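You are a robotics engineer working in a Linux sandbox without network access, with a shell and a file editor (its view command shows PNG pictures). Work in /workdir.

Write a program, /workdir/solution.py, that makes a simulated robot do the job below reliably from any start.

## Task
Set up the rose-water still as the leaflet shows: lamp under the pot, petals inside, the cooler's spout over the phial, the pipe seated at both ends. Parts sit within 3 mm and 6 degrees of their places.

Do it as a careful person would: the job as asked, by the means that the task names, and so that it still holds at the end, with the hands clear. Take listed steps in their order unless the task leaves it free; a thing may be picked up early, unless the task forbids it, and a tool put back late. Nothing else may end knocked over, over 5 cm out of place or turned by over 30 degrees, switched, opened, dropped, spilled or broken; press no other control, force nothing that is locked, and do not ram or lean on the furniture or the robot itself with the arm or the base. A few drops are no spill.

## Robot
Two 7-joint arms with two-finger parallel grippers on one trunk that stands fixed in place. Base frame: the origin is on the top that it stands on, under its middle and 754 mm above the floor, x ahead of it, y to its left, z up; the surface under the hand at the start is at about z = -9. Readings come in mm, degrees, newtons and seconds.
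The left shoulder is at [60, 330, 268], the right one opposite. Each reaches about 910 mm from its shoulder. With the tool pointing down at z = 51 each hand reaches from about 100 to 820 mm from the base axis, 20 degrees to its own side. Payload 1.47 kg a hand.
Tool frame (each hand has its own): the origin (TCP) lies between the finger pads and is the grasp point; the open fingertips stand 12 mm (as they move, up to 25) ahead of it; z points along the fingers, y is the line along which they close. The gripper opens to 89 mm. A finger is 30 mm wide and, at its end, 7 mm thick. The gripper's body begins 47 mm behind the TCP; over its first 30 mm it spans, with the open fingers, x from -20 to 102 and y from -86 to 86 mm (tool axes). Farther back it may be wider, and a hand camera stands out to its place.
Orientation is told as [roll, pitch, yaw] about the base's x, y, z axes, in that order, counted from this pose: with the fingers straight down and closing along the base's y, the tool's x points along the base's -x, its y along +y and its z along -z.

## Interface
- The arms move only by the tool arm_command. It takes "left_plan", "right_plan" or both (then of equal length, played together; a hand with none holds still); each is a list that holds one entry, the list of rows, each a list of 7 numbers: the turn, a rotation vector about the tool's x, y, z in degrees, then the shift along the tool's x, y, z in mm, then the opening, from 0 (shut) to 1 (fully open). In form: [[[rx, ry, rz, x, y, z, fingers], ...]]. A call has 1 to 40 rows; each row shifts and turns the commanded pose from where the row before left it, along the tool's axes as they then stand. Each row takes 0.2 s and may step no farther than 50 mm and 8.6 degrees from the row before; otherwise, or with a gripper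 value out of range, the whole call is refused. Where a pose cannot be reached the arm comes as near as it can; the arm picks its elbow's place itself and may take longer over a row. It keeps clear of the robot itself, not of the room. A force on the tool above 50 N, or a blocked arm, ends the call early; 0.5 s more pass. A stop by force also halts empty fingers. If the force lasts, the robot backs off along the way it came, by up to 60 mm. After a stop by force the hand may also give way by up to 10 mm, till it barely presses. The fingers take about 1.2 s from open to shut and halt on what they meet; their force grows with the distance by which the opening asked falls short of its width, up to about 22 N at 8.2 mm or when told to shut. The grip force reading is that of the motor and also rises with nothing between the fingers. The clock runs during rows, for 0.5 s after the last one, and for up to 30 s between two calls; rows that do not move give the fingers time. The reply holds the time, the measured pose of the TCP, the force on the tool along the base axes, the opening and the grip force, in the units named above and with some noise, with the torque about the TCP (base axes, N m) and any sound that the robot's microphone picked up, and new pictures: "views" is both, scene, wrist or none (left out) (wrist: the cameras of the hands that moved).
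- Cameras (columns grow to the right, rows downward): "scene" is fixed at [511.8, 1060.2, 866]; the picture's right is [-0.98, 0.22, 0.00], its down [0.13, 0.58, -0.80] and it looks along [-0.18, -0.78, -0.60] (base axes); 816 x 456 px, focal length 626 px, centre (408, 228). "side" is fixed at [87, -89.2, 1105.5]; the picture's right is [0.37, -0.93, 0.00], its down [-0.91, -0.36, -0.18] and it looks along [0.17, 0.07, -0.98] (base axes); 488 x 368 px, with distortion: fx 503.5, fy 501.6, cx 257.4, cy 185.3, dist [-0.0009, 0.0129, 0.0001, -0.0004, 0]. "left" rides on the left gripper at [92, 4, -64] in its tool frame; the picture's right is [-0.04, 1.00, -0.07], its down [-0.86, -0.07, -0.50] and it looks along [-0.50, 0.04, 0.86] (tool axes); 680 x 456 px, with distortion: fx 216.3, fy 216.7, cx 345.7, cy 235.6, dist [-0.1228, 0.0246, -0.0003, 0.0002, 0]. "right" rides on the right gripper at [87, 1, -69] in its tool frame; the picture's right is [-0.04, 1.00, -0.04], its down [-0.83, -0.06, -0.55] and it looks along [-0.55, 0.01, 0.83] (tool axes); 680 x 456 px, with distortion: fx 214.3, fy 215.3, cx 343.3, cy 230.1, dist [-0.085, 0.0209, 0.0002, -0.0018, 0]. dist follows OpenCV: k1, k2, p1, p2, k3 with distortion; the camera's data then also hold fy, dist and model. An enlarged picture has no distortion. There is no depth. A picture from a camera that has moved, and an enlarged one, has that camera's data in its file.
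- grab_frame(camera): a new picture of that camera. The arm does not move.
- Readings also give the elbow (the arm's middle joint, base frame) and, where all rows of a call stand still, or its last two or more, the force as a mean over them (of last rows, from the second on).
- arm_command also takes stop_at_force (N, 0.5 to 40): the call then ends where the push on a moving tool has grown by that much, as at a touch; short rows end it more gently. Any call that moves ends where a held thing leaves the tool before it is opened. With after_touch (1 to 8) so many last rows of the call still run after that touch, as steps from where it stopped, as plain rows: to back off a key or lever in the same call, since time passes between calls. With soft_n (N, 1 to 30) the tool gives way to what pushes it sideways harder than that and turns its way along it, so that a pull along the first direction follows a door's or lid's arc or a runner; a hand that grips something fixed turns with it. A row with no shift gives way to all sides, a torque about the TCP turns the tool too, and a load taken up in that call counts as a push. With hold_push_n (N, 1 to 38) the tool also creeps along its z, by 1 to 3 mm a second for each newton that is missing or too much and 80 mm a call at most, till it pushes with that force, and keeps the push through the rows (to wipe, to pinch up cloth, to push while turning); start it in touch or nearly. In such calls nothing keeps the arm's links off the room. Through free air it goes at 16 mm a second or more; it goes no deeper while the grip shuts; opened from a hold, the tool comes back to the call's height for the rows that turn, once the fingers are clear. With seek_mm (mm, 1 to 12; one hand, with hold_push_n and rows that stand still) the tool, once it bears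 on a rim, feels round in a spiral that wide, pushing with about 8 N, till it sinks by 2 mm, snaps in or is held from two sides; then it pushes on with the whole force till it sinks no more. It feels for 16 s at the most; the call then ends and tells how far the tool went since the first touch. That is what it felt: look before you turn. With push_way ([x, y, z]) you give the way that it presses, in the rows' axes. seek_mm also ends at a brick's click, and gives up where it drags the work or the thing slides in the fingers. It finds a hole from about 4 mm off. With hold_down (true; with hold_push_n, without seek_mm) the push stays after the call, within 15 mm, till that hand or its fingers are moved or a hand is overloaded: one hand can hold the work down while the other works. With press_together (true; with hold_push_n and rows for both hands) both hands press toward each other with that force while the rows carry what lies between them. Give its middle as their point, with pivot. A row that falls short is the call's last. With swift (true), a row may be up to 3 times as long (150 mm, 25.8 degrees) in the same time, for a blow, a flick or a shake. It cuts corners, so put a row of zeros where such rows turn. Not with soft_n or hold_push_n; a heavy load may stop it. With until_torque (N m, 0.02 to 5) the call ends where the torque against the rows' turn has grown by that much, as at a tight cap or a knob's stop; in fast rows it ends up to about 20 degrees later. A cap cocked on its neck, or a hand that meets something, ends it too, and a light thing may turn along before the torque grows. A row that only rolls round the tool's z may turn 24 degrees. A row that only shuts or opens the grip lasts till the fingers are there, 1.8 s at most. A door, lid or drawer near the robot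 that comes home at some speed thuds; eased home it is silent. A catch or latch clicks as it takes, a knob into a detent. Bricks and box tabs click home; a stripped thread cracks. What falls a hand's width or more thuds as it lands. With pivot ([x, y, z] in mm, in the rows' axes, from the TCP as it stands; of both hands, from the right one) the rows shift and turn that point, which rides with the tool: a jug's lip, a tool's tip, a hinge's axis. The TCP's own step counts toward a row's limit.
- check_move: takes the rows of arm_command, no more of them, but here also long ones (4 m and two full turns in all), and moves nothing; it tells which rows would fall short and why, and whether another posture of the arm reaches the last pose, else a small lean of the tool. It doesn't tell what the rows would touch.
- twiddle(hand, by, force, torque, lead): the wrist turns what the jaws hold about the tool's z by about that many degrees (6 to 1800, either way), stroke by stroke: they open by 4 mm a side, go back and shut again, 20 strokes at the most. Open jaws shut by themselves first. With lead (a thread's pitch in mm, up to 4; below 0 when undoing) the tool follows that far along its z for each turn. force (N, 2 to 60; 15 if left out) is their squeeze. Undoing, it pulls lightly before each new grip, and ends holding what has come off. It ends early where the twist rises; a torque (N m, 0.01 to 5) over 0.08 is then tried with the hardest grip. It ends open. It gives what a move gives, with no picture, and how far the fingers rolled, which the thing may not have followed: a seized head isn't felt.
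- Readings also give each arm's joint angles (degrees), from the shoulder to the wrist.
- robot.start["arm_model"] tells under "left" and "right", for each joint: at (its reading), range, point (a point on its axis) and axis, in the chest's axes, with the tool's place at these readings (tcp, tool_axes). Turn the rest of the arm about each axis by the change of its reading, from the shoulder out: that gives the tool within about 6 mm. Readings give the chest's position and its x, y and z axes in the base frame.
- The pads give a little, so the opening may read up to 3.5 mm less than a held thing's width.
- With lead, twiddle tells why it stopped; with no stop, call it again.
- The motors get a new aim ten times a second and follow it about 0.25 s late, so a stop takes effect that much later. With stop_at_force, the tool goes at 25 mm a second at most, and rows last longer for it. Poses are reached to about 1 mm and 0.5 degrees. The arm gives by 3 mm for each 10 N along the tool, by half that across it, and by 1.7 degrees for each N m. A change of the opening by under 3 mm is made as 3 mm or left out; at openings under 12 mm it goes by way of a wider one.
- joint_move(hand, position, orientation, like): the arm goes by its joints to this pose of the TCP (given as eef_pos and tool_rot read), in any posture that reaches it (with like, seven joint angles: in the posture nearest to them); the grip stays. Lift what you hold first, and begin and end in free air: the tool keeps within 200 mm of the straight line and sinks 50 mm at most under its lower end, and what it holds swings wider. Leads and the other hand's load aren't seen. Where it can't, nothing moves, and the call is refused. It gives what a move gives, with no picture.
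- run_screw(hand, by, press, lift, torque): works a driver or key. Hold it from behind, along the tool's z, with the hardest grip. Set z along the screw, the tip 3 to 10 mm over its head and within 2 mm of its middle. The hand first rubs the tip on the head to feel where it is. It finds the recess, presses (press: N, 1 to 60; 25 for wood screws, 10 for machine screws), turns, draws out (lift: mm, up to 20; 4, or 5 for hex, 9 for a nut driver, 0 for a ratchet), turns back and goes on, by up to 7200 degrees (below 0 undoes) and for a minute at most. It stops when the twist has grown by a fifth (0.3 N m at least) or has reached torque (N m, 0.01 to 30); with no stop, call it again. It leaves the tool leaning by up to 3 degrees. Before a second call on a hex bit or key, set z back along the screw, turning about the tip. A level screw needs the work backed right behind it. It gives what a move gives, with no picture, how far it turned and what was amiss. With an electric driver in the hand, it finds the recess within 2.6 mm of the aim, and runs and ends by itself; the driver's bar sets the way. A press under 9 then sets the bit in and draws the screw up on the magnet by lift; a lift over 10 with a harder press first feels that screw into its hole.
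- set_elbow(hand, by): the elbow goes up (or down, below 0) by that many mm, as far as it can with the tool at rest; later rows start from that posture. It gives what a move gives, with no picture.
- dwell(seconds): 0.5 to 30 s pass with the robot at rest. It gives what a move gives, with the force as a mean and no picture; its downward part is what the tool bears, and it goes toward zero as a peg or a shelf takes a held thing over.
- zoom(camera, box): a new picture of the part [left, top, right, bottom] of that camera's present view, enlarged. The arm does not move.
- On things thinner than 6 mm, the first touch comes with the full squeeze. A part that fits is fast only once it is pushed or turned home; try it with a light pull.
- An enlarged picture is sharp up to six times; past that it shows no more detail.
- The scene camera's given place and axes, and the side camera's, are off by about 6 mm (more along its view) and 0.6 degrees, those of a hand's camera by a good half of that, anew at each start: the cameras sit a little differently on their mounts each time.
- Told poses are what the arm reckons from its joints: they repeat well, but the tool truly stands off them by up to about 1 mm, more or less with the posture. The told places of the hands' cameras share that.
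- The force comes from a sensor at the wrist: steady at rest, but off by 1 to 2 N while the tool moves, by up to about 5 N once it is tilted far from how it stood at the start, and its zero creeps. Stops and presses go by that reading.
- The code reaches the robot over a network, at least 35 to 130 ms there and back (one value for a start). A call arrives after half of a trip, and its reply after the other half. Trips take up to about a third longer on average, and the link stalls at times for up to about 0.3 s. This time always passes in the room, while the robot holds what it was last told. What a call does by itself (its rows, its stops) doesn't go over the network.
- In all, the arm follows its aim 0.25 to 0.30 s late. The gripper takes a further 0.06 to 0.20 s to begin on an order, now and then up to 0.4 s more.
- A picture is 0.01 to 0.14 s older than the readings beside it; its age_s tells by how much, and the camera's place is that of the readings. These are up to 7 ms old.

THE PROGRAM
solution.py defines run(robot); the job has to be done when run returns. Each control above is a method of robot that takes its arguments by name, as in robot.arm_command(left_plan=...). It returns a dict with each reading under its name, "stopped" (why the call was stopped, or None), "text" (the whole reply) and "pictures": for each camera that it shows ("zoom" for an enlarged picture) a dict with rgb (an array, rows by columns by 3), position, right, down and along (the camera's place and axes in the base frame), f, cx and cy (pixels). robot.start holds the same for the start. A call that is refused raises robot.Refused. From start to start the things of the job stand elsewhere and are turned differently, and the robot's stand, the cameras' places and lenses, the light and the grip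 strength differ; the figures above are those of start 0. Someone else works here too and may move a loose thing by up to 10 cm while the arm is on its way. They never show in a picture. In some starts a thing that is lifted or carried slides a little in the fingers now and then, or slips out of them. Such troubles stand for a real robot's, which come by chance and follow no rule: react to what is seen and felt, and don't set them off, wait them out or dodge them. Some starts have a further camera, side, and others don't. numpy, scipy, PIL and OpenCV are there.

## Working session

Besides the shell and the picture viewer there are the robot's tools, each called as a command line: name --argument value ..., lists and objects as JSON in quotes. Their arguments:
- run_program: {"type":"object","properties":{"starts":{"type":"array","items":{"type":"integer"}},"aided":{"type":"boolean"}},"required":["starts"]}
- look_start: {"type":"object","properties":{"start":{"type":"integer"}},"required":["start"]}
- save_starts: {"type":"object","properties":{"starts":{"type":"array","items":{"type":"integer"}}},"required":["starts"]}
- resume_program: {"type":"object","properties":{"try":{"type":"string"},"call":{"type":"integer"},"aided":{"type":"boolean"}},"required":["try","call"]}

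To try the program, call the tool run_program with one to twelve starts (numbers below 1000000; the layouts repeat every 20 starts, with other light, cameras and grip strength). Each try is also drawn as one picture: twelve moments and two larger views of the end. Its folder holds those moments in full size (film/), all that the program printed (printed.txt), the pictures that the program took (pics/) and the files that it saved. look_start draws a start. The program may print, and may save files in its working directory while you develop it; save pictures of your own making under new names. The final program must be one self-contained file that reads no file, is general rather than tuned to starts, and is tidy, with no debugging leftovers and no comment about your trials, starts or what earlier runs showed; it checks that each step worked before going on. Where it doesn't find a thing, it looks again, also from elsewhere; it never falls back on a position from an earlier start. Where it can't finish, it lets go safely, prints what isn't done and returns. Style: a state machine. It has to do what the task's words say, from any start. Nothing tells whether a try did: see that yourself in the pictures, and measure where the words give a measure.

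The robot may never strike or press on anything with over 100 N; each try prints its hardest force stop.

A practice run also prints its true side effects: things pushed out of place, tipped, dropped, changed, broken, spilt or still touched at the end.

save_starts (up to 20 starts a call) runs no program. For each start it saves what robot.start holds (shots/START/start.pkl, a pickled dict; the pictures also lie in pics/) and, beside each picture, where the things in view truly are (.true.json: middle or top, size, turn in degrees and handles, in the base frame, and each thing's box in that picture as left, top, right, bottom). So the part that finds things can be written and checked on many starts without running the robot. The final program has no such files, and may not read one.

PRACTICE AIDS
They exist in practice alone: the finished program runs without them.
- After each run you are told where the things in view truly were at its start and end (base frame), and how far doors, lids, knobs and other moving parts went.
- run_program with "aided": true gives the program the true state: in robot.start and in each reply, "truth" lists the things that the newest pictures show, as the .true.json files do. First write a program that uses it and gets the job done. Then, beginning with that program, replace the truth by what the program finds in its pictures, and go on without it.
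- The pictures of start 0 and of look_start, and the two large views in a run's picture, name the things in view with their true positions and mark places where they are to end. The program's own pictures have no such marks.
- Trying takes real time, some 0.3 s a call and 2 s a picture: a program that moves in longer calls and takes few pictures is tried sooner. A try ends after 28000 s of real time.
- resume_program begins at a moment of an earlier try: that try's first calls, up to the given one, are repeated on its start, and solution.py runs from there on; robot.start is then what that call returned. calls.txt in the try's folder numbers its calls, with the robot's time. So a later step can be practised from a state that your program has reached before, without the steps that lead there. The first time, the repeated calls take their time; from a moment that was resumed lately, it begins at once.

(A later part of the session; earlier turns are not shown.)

```bash
cd /workdir && mkdir -p w && cat > tl.py <<'E'
import json,glob,pickle,numpy as np
def truth(s):
    T={}
    for f in glob.glob(f'shots/{s}/pics/*.true.json'):
        for t in json.load(open(f))['things']: T[t['name']]=t
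    return T
def start(s): return pickle.load(open(f'shots/{s}/start.pkl','rb'))
E
python3 -c "
from tl import *
names=['still stand','spirit lamp','blue phial','copper still pot','petal basket','onion dome','coil cooler','swan-neck pipe','still leaflet','pipe board','pot board']
Ts=[truth(s) for s in range(20)]
for n in names:
    print(n)
    for s,T in enumerate(Ts):
        t=T.get(n)
        print('  ',s, None if t is None else {k:v for k,v in t.items() if k not in('name','box')})
for s,T in enumerate(Ts):
    st=start(s)
    print(s,list(st['pictures']),st['left_eef_pos'],st['right_eef_pos'],st['left_tool_rot'],st['right_tool_rot'],[(n,t['centre'],t.get('size')) for n,t in T.items() if n not in names])
"
python3 -c "
from tl import *
import cv2
for k in range(5):
    ims=[start(s)['pictures']['scene']['rgb'] for s in range(4*k,4*k+4)]
    print([i.shape for i in ims])
    ims=[cv2.resize(i,(816,456)) for i in ims]
    m=np.vstack([np.hstack(ims[:2]),np.hstack(ims[2:])])
    cv2.imwrite(f'w/sc{k}.png',m[...,::-1])
"
```

```text
still stand
   0 {'centre': [229.0, -32.0, 36.0], 'size': [284.0, 129.0, 90.0], 'yaw': 23.0, 'tilt': 0, 'foot_top_z': [-9.0, 81.0]}
   1 {'centre': [256.0, 149.0, 37.0], 'size': [291.0, 132.0, 92.0], 'yaw': -4.0, 'tilt': 0, 'foot_top_z': [-9.0, 83.0]}
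   2 {'centre': [278.0, -35.0, 41.0], 'size': [282.0, 128.0, 89.0], 'yaw': -174.0, 'tilt': 0, 'foot_top_z': [-4.0, 86.0]}
   3 {'centre': [236.0, 65.0, 40.0], 'size': [293.0, 133.0, 93.0], 'yaw': 166.0, 'tilt': 0, 'foot_top_z': [-6.0, 87.0]}
   4 {'centre': [327.0, 74.0, 39.0], 'size': [286.0, 130.0, 91.0], 'yaw': 161.0, 'tilt': 0, 'foot_top_z': [-7.0, 84.0]}
   5 {'centre': [321.0, 4.0, 37.0], 'size': [282.0, 128.0, 89.0], 'yaw': 156.0, 'tilt': 0, 'foot_top_z': [-7.0, 82.0]}
   6 {'centre': [214.0, 130.0, 42.0], 'size': [293.0, 133.0, 93.0], 'yaw': 89.0, 'tilt': 0, 'foot_top_z': [-4.0, 89.0]}
   7 {'centre': [291.0, 122.0, 43.0], 'size': [281.0, 128.0, 89.0], 'yaw': -143.0, 'tilt': 0, 'foot_top_z': [-1.0, 88.0]}
   8 {'centre': [272.0, 41.0, 46.0], 'size': [291.0, 132.0, 92.0], 'yaw': -128.0, 'tilt': 0, 'foot_top_z': [0.0, 92.0]}
   9 {'centre': [260.0, -180.0, 43.0], 'size': [285.0, 129.0, 90.0], 'yaw': 6.0, 'tilt': 0, 'foot_top_z': [-2.0, 88.0]}
   10 {'centre': [362.0, 17.0, 44.0], 'size': [281.0, 127.0, 89.0], 'yaw': 106.0, 'tilt': 0, 'foot_top_z': [-1.0, 88.0]}
   11 {'centre': [336.0, 88.0, 45.0], 'size': [290.0, 131.0, 92.0], 'yaw': -156.0, 'tilt': 0, 'foot_top_z': [-1.0, 91.0]}
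   12 {'centre': [255.0, -40.0, 43.0], 'size': [277.0, 126.0, 88.0], 'yaw': -92.0, 'tilt': 0, 'foot_top_z': [-1.0, 87.0]}
   13 {'centre': [243.0, -17.0, 41.0], 'size': [287.0, 130.0, 91.0], 'yaw': -118.0, 'tilt': 0, 'foot_top_z': [-5.0, 86.0]}
   14 {'centre': [251.0, 82.0, 43.0], 'size': [280.0, 127.0, 89.0], 'yaw': 81.0, 'tilt': 0, 'foot_top_z': [-1.0, 88.0]}
   15 {'centre': [277.0, 94.0, 40.0], 'size': [285.0, 129.0, 90.0], 'yaw': -14.0, 'tilt': 0, 'foot_top_z': [-5.0, 86.0]}
   16 {'centre': [297.0, 35.0, 42.0], 'size': [290.0, 131.0, 92.0], 'yaw': 4.0, 'tilt': 0, 'foot_top_z': [-4.0, 88.0]}
   17 {'centre': [257.0, -91.0, 42.0], 'size': [295.0, 134.0, 93.0], 'yaw': 163.0, 'tilt': 0, 'foot_top_z': [-5.0, 88.0]}
   18 {'centre': [197.0, -23.0, 36.0], 'size': [287.0, 130.0, 91.0], 'yaw': 118.0, 'tilt': 0, 'foot_top_z': [-9.0, 82.0]}
   19 {'centre': [275.0, -44.0, 40.0], 'size': [292.0, 132.0, 92.0], 'yaw': -90.0, 'tilt': 0, 'foot_top_z': [-7.0, 86.0]}
spirit lamp
   0 {'centre': [215.0, 384.0, 13.0], 'size': [45.0, 45.0, 37.0], 'yaw': -113.0, 'tilt': 11, 'foot_top_z': [-11.0, 37.0]}
   1 {'centre': [267.0, 550.0, 18.0], 'size': [47.0, 47.0, 38.0], 'yaw': -4.0, 'tilt': 0, 'foot_top_z': [-1.0, 37.0]}
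   2 {'centre': [183.0, 429.0, 22.0], 'size': [45.0, 45.0, 37.0], 'yaw': 109.0, 'tilt': 0, 'foot_top_z': [4.0, 41.0]}
   3 {'centre': [272.0, 514.0, 21.0], 'size': [47.0, 47.0, 38.0], 'yaw': 85.0, 'tilt': 0, 'foot_top_z': [2.0, 40.0]}
   4 {'centre': [262.0, 478.0, 20.0], 'size': [46.0, 46.0, 37.0], 'yaw': -94.0, 'tilt': 0, 'foot_top_z': [1.0, 39.0]}
   5 {'centre': [219.0, 417.0, 19.0], 'size': [45.0, 45.0, 37.0], 'yaw': -142.0, 'tilt': 0, 'foot_top_z': [1.0, 38.0]}
   6 {'centre': [214.0, 504.0, 24.0], 'size': [47.0, 47.0, 38.0], 'yaw': 81.0, 'tilt': 0, 'foot_top_z': [5.0, 43.0]}
   7 {'centre': [263.0, 516.0, 25.0], 'size': [45.0, 45.0, 37.0], 'yaw': 141.0, 'tilt': 0, 'foot_top_z': [7.0, 43.0]}
   8 {'centre': [231.0, 412.0, 28.0], 'size': [47.0, 47.0, 38.0], 'yaw': 128.0, 'tilt': 0, 'foot_top_z': [9.0, 46.0]}
   9 {'centre': [172.0, 136.0, 25.0], 'size': [46.0, 46.0, 37.0], 'yaw': -112.0, 'tilt': 0, 'foot_top_z': [6.0, 43.0]}
   10 {'centre': [259.0, 412.0, 26.0], 'size': [45.0, 45.0, 37.0], 'yaw': 52.0, 'tilt': 0, 'foot_top_z': [8.0, 44.0]}
   11 {'centre': [217.0, 466.0, 26.0], 'size': [46.0, 46.0, 38.0], 'yaw': 38.0, 'tilt': 0, 'foot_top_z': [7.0, 45.0]}
   12 {'centre': [175.0, 280.0, 25.0], 'size': [44.0, 44.0, 36.0], 'yaw': 151.0, 'tilt': 0, 'foot_top_z': [7.0, 43.0]}
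   13 {'centre': [186.0, 346.0, 21.0], 'size': [46.0, 46.0, 37.0], 'yaw': -32.0, 'tilt': 0, 'foot_top_z': [3.0, 40.0]}
   14 {'centre': [207.0, 477.0, 26.0], 'size': [45.0, 45.0, 36.0], 'yaw': 50.0, 'tilt': 0, 'foot_top_z': [8.0, 44.0]}
   15 {'centre': [201.0, 363.0, 22.0], 'size': [46.0, 46.0, 37.0], 'yaw': -128.0, 'tilt': 0, 'foot_top_z': [4.0, 41.0]}
   16 {'centre': [141.0, 425.0, 20.0], 'size': [46.0, 46.0, 38.0], 'yaw': 158.0, 'tilt': 13, 'foot_top_z': [-6.0, 45.0]}
   17 {'centre': [301.0, 290.0, 22.0], 'size': [47.0, 47.0, 38.0], 'yaw': -82.0, 'tilt': 0, 'foot_top_z': [3.0, 41.0]}
   18 {'centre': [219.0, 279.0, 17.0], 'size': [46.0, 46.0, 37.0], 'yaw': -116.0, 'tilt': 0, 'foot_top_z': [-2.0, 35.0]}
   19 {'centre': [210.0, 317.0, 21.0], 'size': [47.0, 47.0, 38.0], 'yaw': -165.0, 'tilt': 0, 'foot_top_z': [2.0, 39.0]}
blue phial
   0 {'centre': [186.0, -383.0, 25.0], 'size': [38.0, 38.0, 61.0], 'yaw': 62.0, 'tilt': 13, 'foot_top_z': [-11.0, 61.0]}
   1 {'centre': [140.0, -208.0, 23.0], 'size': [39.0, 39.0, 63.0], 'yaw': -67.0, 'tilt': 0, 'foot_top_z': [-9.0, 54.0]}
   2 {'centre': [226.0, -277.0, 34.0], 'size': [38.0, 38.0, 61.0], 'yaw': 113.0, 'tilt': 0, 'foot_top_z': [4.0, 65.0]}
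   3 {'centre': [303.0, -277.0, 34.0], 'size': [39.0, 39.0, 63.0], 'yaw': -158.0, 'tilt': 0, 'foot_top_z': [2.0, 65.0]}
   4 {'centre': [189.0, -321.0, 24.0], 'size': [38.0, 38.0, 62.0], 'yaw': 85.0, 'tilt': 0, 'foot_top_z': [-7.0, 55.0]}
   5 {'centre': [303.0, -307.0, 31.0], 'size': [38.0, 38.0, 61.0], 'yaw': 60.0, 'tilt': 0, 'foot_top_z': [0.0, 61.0]}
   6 {'centre': [215.0, -335.0, 15.0], 'size': [39.0, 39.0, 64.0], 'yaw': 180.0, 'tilt': 90, 'foot_top_z': [-12.0, 42.0]}
   7 {'centre': [204.0, -261.0, 37.0], 'size': [38.0, 38.0, 61.0], 'yaw': 165.0, 'tilt': 0, 'foot_top_z': [6.0, 67.0]}
   8 {'centre': [242.0, -404.0, 32.0], 'size': [39.0, 39.0, 63.0], 'yaw': 121.0, 'tilt': 0, 'foot_top_z': [0.0, 63.0]}
   9 {'centre': [264.0, -567.0, 29.0], 'size': [38.0, 38.0, 62.0], 'yaw': -68.0, 'tilt': 0, 'foot_top_z': [-2.0, 60.0]}
   10 {'centre': [202.0, -344.0, 37.0], 'size': [37.0, 37.0, 61.0], 'yaw': 176.0, 'tilt': 0, 'foot_top_z': [7.0, 68.0]}
   11 {'centre': [275.0, -370.0, 31.0], 'size': [39.0, 39.0, 63.0], 'yaw': 82.0, 'tilt': 0, 'foot_top_z': [-1.0, 62.0]}
   12 {'centre': [249.0, -403.0, 37.0], 'size': [37.0, 37.0, 60.0], 'yaw': -56.0, 'tilt': 0, 'foot_top_z': [7.0, 67.0]}
   13 {'centre': [286.0, -433.0, 34.0], 'size': [38.0, 38.0, 62.0], 'yaw': -60.0, 'tilt': 0, 'foot_top_z': [3.0, 65.0]}
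   14 {'centre': [256.0, -277.0, 37.0], 'size': [37.0, 37.0, 61.0], 'yaw': 49.0, 'tilt': 0, 'foot_top_z': [6.0, 67.0]}
   15 {'centre': [187.0, -422.0, 26.0], 'size': [38.0, 38.0, 62.0], 'yaw': -176.0, 'tilt': 0, 'foot_top_z': [-5.0, 57.0]}
   16 {'centre': [302.0, -337.0, 35.0], 'size': [39.0, 39.0, 63.0], 'yaw': -31.0, 'tilt': 0, 'foot_top_z': [4.0, 67.0]}
   17 {'centre': [231.0, -434.0, 35.0], 'size': [39.0, 39.0, 64.0], 'yaw': 68.0, 'tilt': 0, 'foot_top_z': [3.0, 67.0]}
   18 {'centre': [185.0, -405.0, 30.0], 'size': [38.0, 38.0, 62.0], 'yaw': 62.0, 'tilt': 0, 'foot_top_z': [-2.0, 61.0]}
   19 {'centre': [229.0, -359.0, 33.0], 'size': [39.0, 39.0, 63.0], 'yaw': 71.0, 'tilt': 0, 'foot_top_z': [1.0, 64.0]}
copper still pot
   0 {'centre': [430.0, 298.0, 48.0], 'size': [106.0, 103.0, 98.0], 'yaw': 5.0, 'tilt': 0, 'foot_top_z': [-2.0, 97.0]}
   1 {'centre': [406.0, 535.0, 50.0], 'size': [109.0, 106.0, 101.0], 'yaw': 124.0, 'tilt': 0, 'foot_top_z': [-1.0, 100.0]}
   2 {'centre': [308.0, 490.0, 49.0], 'size': [105.0, 103.0, 98.0], 'yaw': 12.0, 'tilt': 8, 'foot_top_z': [-8.0, 105.0]}
   3 {'centre': [379.0, 545.0, 50.0], 'size': [109.0, 107.0, 102.0], 'yaw': -99.0, 'tilt': 14, 'foot_top_z': [-14.0, 115.0]}
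   4 {'centre': [451.0, 488.0, 51.0], 'size': [107.0, 104.0, 99.0], 'yaw': -117.0, 'tilt': 0, 'foot_top_z': [1.0, 101.0]}
   5 {'centre': [440.0, 415.0, 50.0], 'size': [105.0, 103.0, 98.0], 'yaw': 90.0, 'tilt': 0, 'foot_top_z': [1.0, 99.0]}
   6 {'centre': [372.0, 530.0, 55.0], 'size': [110.0, 107.0, 102.0], 'yaw': 156.0, 'tilt': 0, 'foot_top_z': [5.0, 106.0]}
   7 {'centre': [415.0, 451.0, 56.0], 'size': [105.0, 102.0, 98.0], 'yaw': 2.0, 'tilt': 0, 'foot_top_z': [7.0, 104.0]}
   8 {'centre': [352.0, 401.0, 59.0], 'size': [109.0, 106.0, 101.0], 'yaw': -152.0, 'tilt': 0, 'foot_top_z': [9.0, 109.0]}
   9 {'centre': [281.0, 273.0, 56.0], 'size': [106.0, 104.0, 99.0], 'yaw': -70.0, 'tilt': 0, 'foot_top_z': [6.0, 105.0]}
   10 {'centre': [407.0, 404.0, 56.0], 'size': [105.0, 102.0, 97.0], 'yaw': -80.0, 'tilt': 0, 'foot_top_z': [7.0, 105.0]}
   11 {'centre': [402.0, 463.0, 58.0], 'size': [108.0, 106.0, 100.0], 'yaw': 127.0, 'tilt': 0, 'foot_top_z': [7.0, 108.0]}
   12 {'centre': [368.0, 361.0, 55.0], 'size': [103.0, 101.0, 96.0], 'yaw': 127.0, 'tilt': 0, 'foot_top_z': [7.0, 103.0]}
   13 {'centre': [325.0, 325.0, 53.0], 'size': [107.0, 105.0, 100.0], 'yaw': -51.0, 'tilt': 0, 'foot_top_z': [3.0, 102.0]}
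   14 {'centre': [329.0, 455.0, 56.0], 'size': [104.0, 102.0, 97.0], 'yaw': 103.0, 'tilt': 0, 'foot_top_z': [7.0, 104.0]}
   15 {'centre': [388.0, 444.0, 53.0], 'size': [106.0, 104.0, 99.0], 'yaw': -61.0, 'tilt': 0, 'foot_top_z': [4.0, 102.0]}
   16 {'centre': [320.0, 441.0, 54.0], 'size': [108.0, 105.0, 100.0], 'yaw': 76.0, 'tilt': 0, 'foot_top_z': [4.0, 105.0]}
   17 {'centre': [392.0, 346.0, 54.0], 'size': [110.0, 107.0, 102.0], 'yaw': -78.0, 'tilt': 0, 'foot_top_z': [3.0, 105.0]}
   18 {'centre': [344.0, 382.0, 48.0], 'size': [107.0, 105.0, 100.0], 'yaw': -103.0, 'tilt': 0, 'foot_top_z': [-2.0, 98.0]}
   19 {'centre': [367.0, 344.0, 52.0], 'size': [109.0, 106.0, 101.0], 'yaw': 81.0, 'tilt': 0, 'foot_top_z': [2.0, 103.0]}
petal basket
   0 {'centre': [299.0, 215.0, 30.0], 'size': [47.0, 47.0, 62.0], 'yaw': -140.0, 'tilt': 0, 'foot_top_z': [-2.0, 61.0]}
   1 {'centre': [258.0, 391.0, 31.0], 'size': [48.0, 48.0, 64.0], 'yaw': -47.0, 'tilt': 0, 'foot_top_z': [-1.0, 63.0]}
   2 {'centre': [234.0, 340.0, 35.0], 'size': [47.0, 47.0, 62.0], 'yaw': 40.0, 'tilt': 0, 'foot_top_z': [4.0, 66.0]}
   3 {'centre': [293.0, 316.0, 35.0], 'size': [49.0, 49.0, 64.0], 'yaw': -156.0, 'tilt': 0, 'foot_top_z': [2.0, 67.0]}
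   4 {'centre': [314.0, 382.0, 33.0], 'size': [48.0, 48.0, 63.0], 'yaw': 59.0, 'tilt': 0, 'foot_top_z': [1.0, 64.0]}
   5 {'centre': [246.0, 295.0, 32.0], 'size': [47.0, 47.0, 62.0], 'yaw': -144.0, 'tilt': 0, 'foot_top_z': [1.0, 63.0]}
   6 {'centre': [210.0, 386.0, 37.0], 'size': [49.0, 49.0, 65.0], 'yaw': 96.0, 'tilt': 0, 'foot_top_z': [5.0, 69.0]}
   7 {'centre': [216.0, 330.0, 38.0], 'size': [47.0, 47.0, 62.0], 'yaw': 44.0, 'tilt': 0, 'foot_top_z': [7.0, 69.0]}
   8 {'centre': [248.0, 310.0, 41.0], 'size': [48.0, 48.0, 64.0], 'yaw': -145.0, 'tilt': 0, 'foot_top_z': [9.0, 73.0]}
   9 {'centre': [229.0, 73.0, 38.0], 'size': [47.0, 47.0, 63.0], 'yaw': -9.0, 'tilt': 0, 'foot_top_z': [6.0, 69.0]}
   10 {'centre': [242.0, 301.0, 38.0], 'size': [47.0, 47.0, 62.0], 'yaw': 76.0, 'tilt': 0, 'foot_top_z': [8.0, 69.0]}
   11 {'centre': [234.0, 323.0, 39.0], 'size': [48.0, 48.0, 64.0], 'yaw': 1.0, 'tilt': 0, 'foot_top_z': [7.0, 71.0]}
   12 {'centre': [262.0, 261.0, 38.0], 'size': [46.0, 46.0, 61.0], 'yaw': -108.0, 'tilt': 0, 'foot_top_z': [7.0, 68.0]}
   13 {'centre': [212.0, 161.0, 30.0], 'size': [48.0, 48.0, 63.0], 'yaw': -144.0, 'tilt': 15, 'foot_top_z': [-9.0, 69.0]}
   14 {'centre': [181.0, 312.0, 38.0], 'size': [47.0, 47.0, 62.0], 'yaw': 26.0, 'tilt': 0, 'foot_top_z': [8.0, 69.0]}
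   15 {'centre': [244.0, 268.0, 35.0], 'size': [48.0, 48.0, 63.0], 'yaw': 88.0, 'tilt': 0, 'foot_top_z': [4.0, 66.0]}
   16 {'centre': [273.0, 322.0, 36.0], 'size': [48.0, 48.0, 64.0], 'yaw': -34.0, 'tilt': 0, 'foot_top_z': [4.0, 68.0]}
   17 {'centre': [237.0, 192.0, 35.0], 'size': [49.0, 49.0, 65.0], 'yaw': 8.0, 'tilt': 0, 'foot_top_z': [3.0, 68.0]}
   18 {'centre': [288.0, 188.0, 30.0], 'size': [48.0, 48.0, 63.0], 'yaw': 5.0, 'tilt': 0, 'foot_top_z': [-2.0, 61.0]}
   19 {'centre': [183.0, 250.0, 34.0], 'size': [49.0, 49.0, 64.0], 'yaw': -177.0, 'tilt': 0, 'foot_top_z': [2.0, 66.0]}
onion dome
   0 {'centre': [373.0, 179.0, 31.0], 'size': [56.0, 56.0, 64.0], 'yaw': -57.0, 'tilt': 0, 'foot_top_z': [-2.0, 63.0]}
   1 {'centre': [366.0, 395.0, 32.0], 'size': [57.0, 57.0, 66.0], 'yaw': 69.0, 'tilt': 0, 'foot_top_z': [-1.0, 65.0]}
   2 {'centre': [322.0, 352.0, 36.0], 'size': [55.0, 55.0, 64.0], 'yaw': -110.0, 'tilt': 0, 'foot_top_z': [4.0, 68.0]}
   3 {'centre': [342.0, 335.0, 36.0], 'size': [58.0, 58.0, 66.0], 'yaw': -131.0, 'tilt': 0, 'foot_top_z': [2.0, 69.0]}
   4 {'centre': [340.0, 288.0, 34.0], 'size': [56.0, 56.0, 65.0], 'yaw': -65.0, 'tilt': 0, 'foot_top_z': [1.0, 66.0]}
   5 {'centre': [362.0, 282.0, 33.0], 'size': [55.0, 55.0, 64.0], 'yaw': -11.0, 'tilt': 0, 'foot_top_z': [1.0, 65.0]}
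   6 {'centre': [303.0, 345.0, 38.0], 'size': [58.0, 58.0, 66.0], 'yaw': 110.0, 'tilt': 0, 'foot_top_z': [5.0, 71.0]}
   7 {'centre': [264.0, 430.0, 39.0], 'size': [55.0, 55.0, 64.0], 'yaw': 30.0, 'tilt': 0, 'foot_top_z': [7.0, 71.0]}
   8 {'centre': [341.0, 265.0, 42.0], 'size': [57.0, 57.0, 66.0], 'yaw': 88.0, 'tilt': 0, 'foot_top_z': [9.0, 75.0]}
   9 {'centre': [317.0, 143.0, 39.0], 'size': [56.0, 56.0, 65.0], 'yaw': 95.0, 'tilt': 0, 'foot_top_z': [6.0, 71.0]}
   10 {'centre': [359.0, 282.0, 39.0], 'size': [55.0, 55.0, 64.0], 'yaw': 106.0, 'tilt': 0, 'foot_top_z': [8.0, 71.0]}
   11 {'centre': [392.0, 296.0, 40.0], 'size': [57.0, 57.0, 66.0], 'yaw': -92.0, 'tilt': 0, 'foot_top_z': [7.0, 73.0]}
   12 {'centre': [326.0, 255.0, 39.0], 'size': [55.0, 55.0, 63.0], 'yaw': 85.0, 'tilt': 0, 'foot_top_z': [7.0, 70.0]}
   13 {'centre': [300.0, 224.0, 35.0], 'size': [57.0, 57.0, 65.0], 'yaw': -7.0, 'tilt': 0, 'foot_top_z': [3.0, 68.0]}
   14 {'centre': [282.0, 343.0, 39.0], 'size': [55.0, 55.0, 63.0], 'yaw': 47.0, 'tilt': 0, 'foot_top_z': [8.0, 71.0]}
   15 {'centre': [297.0, 332.0, 36.0], 'size': [56.0, 56.0, 65.0], 'yaw': 144.0, 'tilt': 0, 'foot_top_z': [4.0, 68.0]}
   16 {'centre': [344.0, 216.0, 37.0], 'size': [57.0, 57.0, 66.0], 'yaw': -146.0, 'tilt': 0, 'foot_top_z': [4.0, 70.0]}
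   17 {'centre': [335.0, 207.0, 36.0], 'size': [58.0, 58.0, 67.0], 'yaw': -179.0, 'tilt': 0, 'foot_top_z': [3.0, 70.0]}
   18 {'centre': [338.0, 242.0, 31.0], 'size': [57.0, 57.0, 65.0], 'yaw': 92.0, 'tilt': 0, 'foot_top_z': [-2.0, 63.0]}
   19 {'centre': [279.0, 181.0, 35.0], 'size': [57.0, 57.0, 66.0], 'yaw': -112.0, 'tilt': 0, 'foot_top_z': [2.0, 68.0]}
coil cooler
   0 {'centre': [283.0, -237.0, 54.0], 'size': [90.0, 55.0, 112.0], 'yaw': 145.0, 'tilt': 0, 'foot_top_z': [-2.0, 110.0]}
   1 {'centre': [292.0, -96.0, 56.0], 'size': [92.0, 56.0, 114.0], 'yaw': -9.0, 'tilt': 0, 'foot_top_z': [-1.0, 113.0]}
   2 {'centre': [347.0, -149.0, 59.0], 'size': [89.0, 54.0, 111.0], 'yaw': 106.0, 'tilt': 0, 'foot_top_z': [4.0, 115.0]}
   3 {'centre': [330.0, -179.0, 59.0], 'size': [93.0, 57.0, 115.0], 'yaw': -65.0, 'tilt': 0, 'foot_top_z': [2.0, 117.0]}
   4 {'centre': [316.0, -150.0, 57.0], 'size': [91.0, 55.0, 113.0], 'yaw': -171.0, 'tilt': 0, 'foot_top_z': [1.0, 113.0]}
   5 {'centre': [332.0, -204.0, 56.0], 'size': [89.0, 55.0, 111.0], 'yaw': -26.0, 'tilt': 0, 'foot_top_z': [0.0, 111.0]}
   6 {'centre': [284.0, -96.0, 62.0], 'size': [93.0, 57.0, 115.0], 'yaw': 157.0, 'tilt': 0, 'foot_top_z': [4.0, 119.0]}
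   7 {'centre': [326.0, -130.0, 61.0], 'size': [89.0, 54.0, 111.0], 'yaw': 65.0, 'tilt': 0, 'foot_top_z': [6.0, 117.0]}
   8 {'centre': [277.0, -225.0, 65.0], 'size': [92.0, 56.0, 114.0], 'yaw': 114.0, 'tilt': 0, 'foot_top_z': [8.0, 122.0]}
   9 {'centre': [326.0, -377.0, 61.0], 'size': [90.0, 55.0, 112.0], 'yaw': -107.0, 'tilt': 0, 'foot_top_z': [6.0, 117.0]}
   10 {'centre': [284.0, -205.0, 62.0], 'size': [89.0, 54.0, 111.0], 'yaw': -87.0, 'tilt': 0, 'foot_top_z': [7.0, 117.0]}
   11 {'centre': [347.0, -171.0, 64.0], 'size': [92.0, 56.0, 114.0], 'yaw': -46.0, 'tilt': 0, 'foot_top_z': [7.0, 121.0]}
   12 {'centre': [317.0, -244.0, 61.0], 'size': [88.0, 54.0, 109.0], 'yaw': 173.0, 'tilt': 0, 'foot_top_z': [7.0, 116.0]}
   13 {'centre': [330.0, -249.0, 59.0], 'size': [91.0, 56.0, 113.0], 'yaw': 37.0, 'tilt': 0, 'foot_top_z': [3.0, 116.0]}
   14 {'centre': [372.0, -128.0, 61.0], 'size': [89.0, 54.0, 110.0], 'yaw': -13.0, 'tilt': 0, 'foot_top_z': [6.0, 117.0]}
   15 {'centre': [302.0, -186.0, 59.0], 'size': [90.0, 55.0, 112.0], 'yaw': 84.0, 'tilt': 0, 'foot_top_z': [3.0, 115.0]}
   16 {'centre': [357.0, -172.0, 61.0], 'size': [92.0, 56.0, 114.0], 'yaw': 45.0, 'tilt': 1, 'foot_top_z': [3.0, 118.0]}
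   17 {'centre': [333.0, -317.0, 61.0], 'size': [94.0, 57.0, 116.0], 'yaw': -153.0, 'tilt': 0, 'foot_top_z': [3.0, 119.0]}
   18 {'centre': [309.0, -266.0, 55.0], 'size': [91.0, 56.0, 113.0], 'yaw': -162.0, 'tilt': 0, 'foot_top_z': [-2.0, 111.0]}
   19 {'centre': [272.0, -254.0, 59.0], 'size': [93.0, 56.0, 115.0], 'yaw': -28.0, 'tilt': 0, 'foot_top_z': [1.0, 116.0]}
swan-neck pipe
   0 {'centre': [421.0, -333.0, 32.0], 'size': [137.0, 9.0, 67.0], 'yaw': -91.0, 'tilt': 0, 'foot_top_z': [-2.0, 66.0]}
   1 {'centre': [385.0, -119.0, 33.0], 'size': [141.0, 10.0, 69.0], 'yaw': -90.0, 'tilt': 0, 'foot_top_z': [-1.0, 68.0]}
   2 {'centre': [429.0, -221.0, 37.0], 'size': [136.0, 9.0, 67.0], 'yaw': -87.0, 'tilt': 0, 'foot_top_z': [4.0, 71.0]}
   3 {'centre': [414.0, -182.0, 37.0], 'size': [142.0, 10.0, 69.0], 'yaw': -84.0, 'tilt': 0, 'foot_top_z': [2.0, 71.0]}
   4 {'centre': [423.0, -211.0, 35.0], 'size': [138.0, 10.0, 68.0], 'yaw': -88.0, 'tilt': 0, 'foot_top_z': [1.0, 69.0]}
   5 {'centre': [398.0, -238.0, 34.0], 'size': [136.0, 9.0, 67.0], 'yaw': -98.0, 'tilt': 0, 'foot_top_z': [0.0, 67.0]}
   6 {'centre': [406.0, -160.0, 39.0], 'size': [142.0, 10.0, 70.0], 'yaw': -83.0, 'tilt': 0, 'foot_top_z': [4.0, 73.0]}
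   7 {'centre': [406.0, -190.0, 40.0], 'size': [136.0, 9.0, 67.0], 'yaw': -92.0, 'tilt': 0, 'foot_top_z': [6.0, 73.0]}
   8 {'centre': [358.0, -250.0, 42.0], 'size': [140.0, 10.0, 69.0], 'yaw': -89.0, 'tilt': 0, 'foot_top_z': [8.0, 77.0]}
   9 {'centre': [441.0, -422.0, 39.0], 'size': [138.0, 9.0, 68.0], 'yaw': -87.0, 'tilt': 0, 'foot_top_z': [6.0, 73.0]}
   10 {'centre': [382.0, -277.0, 40.0], 'size': [136.0, 9.0, 67.0], 'yaw': -92.0, 'tilt': 0, 'foot_top_z': [7.0, 73.0]}
   11 {'centre': [451.0, -192.0, 41.0], 'size': [140.0, 10.0, 69.0], 'yaw': -83.0, 'tilt': 0, 'foot_top_z': [7.0, 76.0]}
   12 {'centre': [417.0, -282.0, 40.0], 'size': [134.0, 9.0, 66.0], 'yaw': -81.0, 'tilt': 0, 'foot_top_z': [7.0, 73.0]}
   13 {'centre': [431.0, -307.0, 37.0], 'size': [139.0, 10.0, 68.0], 'yaw': -79.0, 'tilt': 0, 'foot_top_z': [3.0, 71.0]}
   14 {'centre': [441.0, -210.0, 40.0], 'size': [135.0, 9.0, 66.0], 'yaw': -80.0, 'tilt': 0, 'foot_top_z': [6.0, 73.0]}
   15 {'centre': [414.0, -261.0, 37.0], 'size': [138.0, 10.0, 68.0], 'yaw': -85.0, 'tilt': 0, 'foot_top_z': [3.0, 70.0]}
   16 {'centre': [457.0, -272.0, 38.0], 'size': [140.0, 10.0, 69.0], 'yaw': -80.0, 'tilt': 0, 'foot_top_z': [4.0, 73.0]}
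   17 {'centre': [427.0, -335.0, 38.0], 'size': [143.0, 10.0, 70.0], 'yaw': -78.0, 'tilt': 0, 'foot_top_z': [3.0, 73.0]}
   18 {'centre': [384.0, -331.0, 32.0], 'size': [139.0, 10.0, 68.0], 'yaw': -95.0, 'tilt': 0, 'foot_top_z': [-2.0, 67.0]}
   19 {'centre': [353.0, -326.0, 36.0], 'size': [141.0, 10.0, 69.0], 'yaw': -87.0, 'tilt': 0, 'foot_top_z': [1.0, 70.0]}
still leaflet
   0 {'centre': [618.0, -35.0, 114.0], 'size': [391.0, 179.0, 247.0], 'yaw': -89.0, 'tilt': 0, 'foot_top_z': [-9.0, 238.0]}
   1 {'centre': [579.0, 155.0, 123.0], 'size': [416.0, 191.0, 263.0], 'yaw': -96.0, 'tilt': 0, 'foot_top_z': [-9.0, 254.0]}
   2 {'centre': [583.0, 85.0, 119.0], 'size': [389.0, 178.0, 245.0], 'yaw': -89.0, 'tilt': 0, 'foot_top_z': [-4.0, 242.0]}
   3 {'centre': [587.0, 92.0, 121.0], 'size': [401.0, 184.0, 253.0], 'yaw': -93.0, 'tilt': 0, 'foot_top_z': [-6.0, 247.0]}
   4 {'centre': [617.0, 66.0, 125.0], 'size': [417.0, 191.0, 263.0], 'yaw': -93.0, 'tilt': 0, 'foot_top_z': [-7.0, 257.0]}
   5 {'centre': [613.0, 38.0, 116.0], 'size': [390.0, 179.0, 246.0], 'yaw': -90.0, 'tilt': 0, 'foot_top_z': [-7.0, 239.0]}
   6 {'centre': [588.0, 202.0, 121.0], 'size': [397.0, 182.0, 251.0], 'yaw': -86.0, 'tilt': 0, 'foot_top_z': [-4.0, 247.0]}
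   7 {'centre': [586.0, 171.0, 123.0], 'size': [394.0, 181.0, 249.0], 'yaw': -90.0, 'tilt': 0, 'foot_top_z': [-1.0, 248.0]}
   8 {'centre': [572.0, 64.0, 132.0], 'size': [418.0, 191.0, 264.0], 'yaw': -95.0, 'tilt': 0, 'foot_top_z': [0.0, 264.0]}
   9 {'centre': [592.0, -91.0, 130.0], 'size': [417.0, 191.0, 263.0], 'yaw': -85.0, 'tilt': 0, 'foot_top_z': [-2.0, 261.0]}
   10 {'centre': [584.0, -31.0, 124.0], 'size': [395.0, 181.0, 249.0], 'yaw': -96.0, 'tilt': 0, 'foot_top_z': [-1.0, 249.0]}
   11 {'centre': [628.0, 136.0, 124.0], 'size': [395.0, 181.0, 250.0], 'yaw': -86.0, 'tilt': 0, 'foot_top_z': [-1.0, 249.0]}
   12 {'centre': [591.0, 55.0, 125.0], 'size': [396.0, 182.0, 250.0], 'yaw': -82.0, 'tilt': 0, 'foot_top_z': [-1.0, 250.0]}
   13 {'centre': [591.0, 14.0, 127.0], 'size': [417.0, 191.0, 263.0], 'yaw': -81.0, 'tilt': 0, 'foot_top_z': [-5.0, 258.0]}
   14 {'centre': [587.0, 127.0, 130.0], 'size': [414.0, 190.0, 261.0], 'yaw': -82.0, 'tilt': 0, 'foot_top_z': [-1.0, 260.0]}
   15 {'centre': [570.0, 34.0, 126.0], 'size': [416.0, 191.0, 262.0], 'yaw': -88.0, 'tilt': 0, 'foot_top_z': [-5.0, 258.0]}
   16 {'centre': [596.0, 53.0, 119.0], 'size': [389.0, 178.0, 246.0], 'yaw': -86.0, 'tilt': 0, 'foot_top_z': [-4.0, 242.0]}
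   17 {'centre': [595.0, 16.0, 124.0], 'size': [408.0, 187.0, 258.0], 'yaw': -86.0, 'tilt': 0, 'foot_top_z': [-5.0, 253.0]}
   18 {'centre': [591.0, -25.0, 119.0], 'size': [406.0, 186.0, 256.0], 'yaw': -92.0, 'tilt': 0, 'foot_top_z': [-9.0, 247.0]}
   19 {'centre': [557.0, -41.0, 119.0], 'size': [398.0, 183.0, 251.0], 'yaw': -90.0, 'tilt': 0, 'foot_top_z': [-7.0, 245.0]}
pipe board
   0 {'centre': [336.0, -331.0, 8.0], 'size': [208.0, 255.0, 34.0], 'yaw': -91.0, 'tilt': 0, 'foot_top_z': [-9.0, 25.0]}
   1 {'centre': [298.0, -120.0, 9.0], 'size': [213.0, 262.0, 35.0], 'yaw': -90.0, 'tilt': 0, 'foot_top_z': [-9.0, 26.0]}
   2 {'centre': [345.0, -226.0, 13.0], 'size': [207.0, 253.0, 34.0], 'yaw': -87.0, 'tilt': 0, 'foot_top_z': [-4.0, 31.0]}
   3 {'centre': [327.0, -191.0, 12.0], 'size': [215.0, 264.0, 36.0], 'yaw': -84.0, 'tilt': 0, 'foot_top_z': [-6.0, 30.0]}
   4 {'centre': [338.0, -213.0, 11.0], 'size': [210.0, 257.0, 35.0], 'yaw': -88.0, 'tilt': 0, 'foot_top_z': [-7.0, 28.0]}
   5 {'centre': [314.0, -226.0, 10.0], 'size': [207.0, 254.0, 34.0], 'yaw': -98.0, 'tilt': 0, 'foot_top_z': [-7.0, 27.0]}
   6 {'centre': [318.0, -171.0, 14.0], 'size': [215.0, 264.0, 36.0], 'yaw': -83.0, 'tilt': 0, 'foot_top_z': [-4.0, 32.0]}
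   7 {'centre': [322.0, -187.0, 16.0], 'size': [206.0, 253.0, 34.0], 'yaw': -92.0, 'tilt': 0, 'foot_top_z': [-1.0, 33.0]}
   8 {'centre': [271.0, -252.0, 18.0], 'size': [213.0, 262.0, 35.0], 'yaw': -89.0, 'tilt': 0, 'foot_top_z': [0.0, 35.0]}
   9 {'centre': [355.0, -426.0, 15.0], 'size': [209.0, 256.0, 35.0], 'yaw': -87.0, 'tilt': 0, 'foot_top_z': [-2.0, 32.0]}
   10 {'centre': [297.0, -275.0, 16.0], 'size': [206.0, 253.0, 34.0], 'yaw': -92.0, 'tilt': 0, 'foot_top_z': [-1.0, 33.0]}
   11 {'centre': [365.0, -203.0, 17.0], 'size': [213.0, 261.0, 35.0], 'yaw': -83.0, 'tilt': 0, 'foot_top_z': [-1.0, 34.0]}
   12 {'centre': [334.0, -295.0, 16.0], 'size': [203.0, 249.0, 34.0], 'yaw': -81.0, 'tilt': 0, 'foot_top_z': [-1.0, 33.0]}
   13 {'centre': [347.0, -324.0, 12.0], 'size': [211.0, 259.0, 35.0], 'yaw': -79.0, 'tilt': 0, 'foot_top_z': [-5.0, 30.0]}
   14 {'centre': [358.0, -225.0, 16.0], 'size': [205.0, 252.0, 34.0], 'yaw': -80.0, 'tilt': 0, 'foot_top_z': [-1.0, 33.0]}
   15 {'centre': [329.0, -268.0, 13.0], 'size': [209.0, 257.0, 35.0], 'yaw': -85.0, 'tilt': 0, 'foot_top_z': [-5.0, 30.0]}
   16 {'centre': [371.0, -287.0, 14.0], 'size': [212.0, 261.0, 35.0], 'yaw': -80.0, 'tilt': 0, 'foot_top_z': [-4.0, 31.0]}
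   17 {'centre': [341.0, -354.0, 13.0], 'size': [216.0, 266.0, 36.0], 'yaw': -78.0, 'tilt': 0, 'foot_top_z': [-5.0, 31.0]}
   18 {'centre': [298.0, -322.0, 8.0], 'size': [211.0, 259.0, 35.0], 'yaw': -95.0, 'tilt': 0, 'foot_top_z': [-9.0, 26.0]}
   19 {'centre': [265.0, -330.0, 11.0], 'size': [214.0, 263.0, 35.0], 'yaw': -87.0, 'tilt': 0, 'foot_top_z': [-7.0, 29.0]}
pot board
   0 {'centre': [357.0, 254.0, -5.0], 'size': [203.0, 283.0, 8.0], 'yaw': -93.0, 'tilt': 0, 'foot_top_z': [-9.0, -2.0]}
   1 {'centre': [346.0, 484.0, -5.0], 'size': [222.0, 275.0, 8.0], 'yaw': -99.0, 'tilt': 0, 'foot_top_z': [-9.0, -1.0]}
   2 {'centre': [291.0, 351.0, 0.0], 'size': [207.0, 252.0, 8.0], 'yaw': -86.0, 'tilt': 0, 'foot_top_z': [-4.0, 4.0]}
   3 {'centre': [304.0, 420.0, -2.0], 'size': [222.0, 284.0, 8.0], 'yaw': -91.0, 'tilt': 0, 'foot_top_z': [-6.0, 2.0]}
   4 {'centre': [353.0, 389.0, -3.0], 'size': [236.0, 250.0, 8.0], 'yaw': -91.0, 'tilt': 0, 'foot_top_z': [-7.0, 1.0]}
   5 {'centre': [361.0, 378.0, -3.0], 'size': [204.0, 290.0, 8.0], 'yaw': -96.0, 'tilt': 0, 'foot_top_z': [-7.0, 1.0]}
   6 {'centre': [275.0, 436.0, 0.0], 'size': [206.0, 287.0, 9.0], 'yaw': -79.0, 'tilt': 0, 'foot_top_z': [-4.0, 5.0]}
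   7 {'centre': [325.0, 421.0, 3.0], 'size': [229.0, 256.0, 8.0], 'yaw': -92.0, 'tilt': 0, 'foot_top_z': [-1.0, 7.0]}
   8 {'centre': [316.0, 342.0, 4.0], 'size': [214.0, 284.0, 9.0], 'yaw': -87.0, 'tilt': 0, 'foot_top_z': [0.0, 9.0]}
   9 {'centre': [272.0, 180.0, 2.0], 'size': [215.0, 272.0, 8.0], 'yaw': -78.0, 'tilt': 0, 'foot_top_z': [-2.0, 6.0]}
   10 {'centre': [342.0, 337.0, 3.0], 'size': [217.0, 270.0, 8.0], 'yaw': -97.0, 'tilt': 0, 'foot_top_z': [-1.0, 8.0]}
   11 {'centre': [338.0, 387.0, 3.0], 'size': [205.0, 266.0, 8.0], 'yaw': -94.0, 'tilt': 0, 'foot_top_z': [-1.0, 7.0]}
   12 None
   13 None
   14 {'centre': [280.0, 383.0, 3.0], 'size': [232.0, 277.0, 8.0], 'yaw': -84.0, 'tilt': 0, 'foot_top_z': [-1.0, 8.0]}
   15 {'centre': [301.0, 339.0, -1.0], 'size': [238.0, 285.0, 8.0], 'yaw': -87.0, 'tilt': 0, 'foot_top_z': [-5.0, 4.0]}
   16 {'centre': [304.0, 327.0, 0.0], 'size': [236.0, 275.0, 8.0], 'yaw': -85.0, 'tilt': 0, 'foot_top_z': [-4.0, 4.0]}
   17 {'centre': [330.0, 249.0, -1.0], 'size': [213.0, 273.0, 8.0], 'yaw': -92.0, 'tilt': 0, 'foot_top_z': [-5.0, 3.0]}
   18 None
   19 {'centre': [280.0, 262.0, -3.0], 'size': [228.0, 267.0, 8.0], 'yaw': -87.0, 'tilt': 0, 'foot_top_z': [-7.0, 2.0]}
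0 ['scene', 'right', 'left', 'side'] [462.7, 19.3, 252.1] [429.6, -416.8, 315.6] [0.0, 0.0, 0.0] [0.0, 0.1, 0.0] [('small yellow t-shirt', [614.0, 339.0, 23.0], None)]
1 ['scene', 'right', 'left', 'side'] [367.4, 280.9, 348.6] [460.7, -35.6, 344.4] [-0.1, 0.1, 0.0] [-0.2, 0.0, 0.2] []
2 ['scene', 'right', 'left', 'side'] [446.4, 121.6, 263.1] [376.7, -269.2, 350.2] [0.0, 0.1, 0.1] [0.0, 0.0, 0.0] [('small yellow t-shirt', [548.0, 465.0, 28.0], None)]
3 ['scene', 'right', 'left', 'side'] [424.2, 185.1, 284.1] [412.1, -211.1, 255.2] [0.0, 0.0, 0.0] [0.0, 0.0, -0.1] [('small yellow t-shirt', [568.0, 498.0, 26.0], None)]
4 ['scene', 'right', 'left', 'side'] [417.8, 198.0, 273.0] [440.9, -140.7, 274.4] [0.1, 0.0, -0.2] [0.0, 0.0, 0.0] [('small yellow t-shirt', [623.0, 452.0, 25.0], None)]
5 ['scene', 'right', 'left', 'side'] [372.5, 120.4, 313.3] [384.8, -257.5, 349.2] [0.1, 0.0, -0.1] [0.0, 0.0, 0.0] []
6 ['scene', 'right', 'left', 'side'] [448.4, 290.4, 299.0] [457.4, -71.8, 260.0] [0.0, 0.0, 0.0] [0.0, 0.0, 0.0] [('small yellow t-shirt', [541.0, 518.0, 28.0], None)]
7 ['scene', 'right', 'left', 'side'] [384.0, 258.2, 351.9] [365.3, -141.9, 319.5] [0.0, -0.1, 0.1] [0.0, 0.0, 0.0] []
8 ['scene', 'right', 'left', 'side'] [386.7, 62.9, 334.9] [436.6, -288.9, 304.6] [0.0, 0.0, 0.0] [-0.1, -0.1, 0.2] []
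9 ['scene', 'right', 'left', 'side'] [461.9, -27.0, 312.2] [440.7, -473.8, 275.8] [0.0, 0.0, 0.0] [0.0, 0.0, -0.1] [('small yellow t-shirt', [535.0, 277.0, 30.0], None)]
10 ['scene', 'right', 'left', 'side'] [449.3, 109.4, 257.3] [351.2, -173.4, 331.1] [0.0, 0.0, -0.1] [0.0, -0.1, 0.1] [('small yellow t-shirt', [600.0, 374.0, 31.0], None)]
11 ['scene', 'right', 'left', 'side'] [419.4, 195.3, 256.1] [428.2, -174.8, 269.1] [0.0, 0.0, 0.0] [0.0, 0.0, 0.1] [('small yellow t-shirt', [603.0, 453.0, 31.0], None)]
12 ['scene', 'right', 'left', 'side'] [506.1, 10.4, 327.9] [377.4, -337.7, 356.2] [0.0, 0.0, -0.1] [0.0, -0.1, -0.1] []
13 ['scene', 'right', 'left', 'side'] [462.6, -5.5, 302.7] [391.4, -348.7, 292.3] [0.0, 0.0, -0.1] [0.1, -0.1, -0.2] []
14 ['scene', 'right', 'left', 'side'] [455.4, 183.2, 263.1] [365.8, -139.4, 306.6] [0.0, 0.0, 0.0] [0.0, 0.0, 0.0] [('small yellow t-shirt', [534.0, 481.0, 31.0], None)]
15 ['scene', 'right', 'left', 'side'] [381.3, 90.0, 320.8] [438.1, -218.7, 306.8] [0.1, -0.1, 0.2] [0.0, 0.0, 0.0] []
16 ['scene', 'right', 'left', 'side'] [451.6, 101.9, 278.4] [344.3, -186.7, 344.5] [0.0, -0.1, 0.0] [0.0, 0.0, 0.0] [('small yellow t-shirt', [556.0, 409.0, 28.0], None)]
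17 ['scene', 'right', 'left', 'side'] [458.5, -63.5, 246.8] [392.0, -507.1, 329.0] [0.0, 0.0, 0.0] [0.0, 0.0, 0.0] []
18 ['scene', 'right', 'left', 'side'] [462.5, -18.9, 316.2] [400.4, -363.4, 266.2] [0.1, -0.1, -0.2] [-0.2, -0.2, -0.1] []
19 ['scene', 'right', 'left', 'side'] [388.3, 50.3, 314.4] [475.5, -388.1, 299.4] [0.0, 0.0, 0.0] [0.0, 0.1, 0.0] [('small yellow t-shirt', [544.0, 328.0, 25.0], None)]
[(456, 816, 3), (456, 816, 3), (456, 816, 3), (456, 816, 3)]
[(456, 816, 3), (456, 816, 3), (456, 816, 3), (456, 816, 3)]
[(456, 816, 3), (456, 816, 3), (456, 816, 3), (456, 816, 3)]
[(456, 816, 3), (456, 816, 3), (456, 816, 3), (456, 816, 3)]
[(456, 816, 3), (456, 816, 3), (456, 816, 3), (456, 816, 3)]
```

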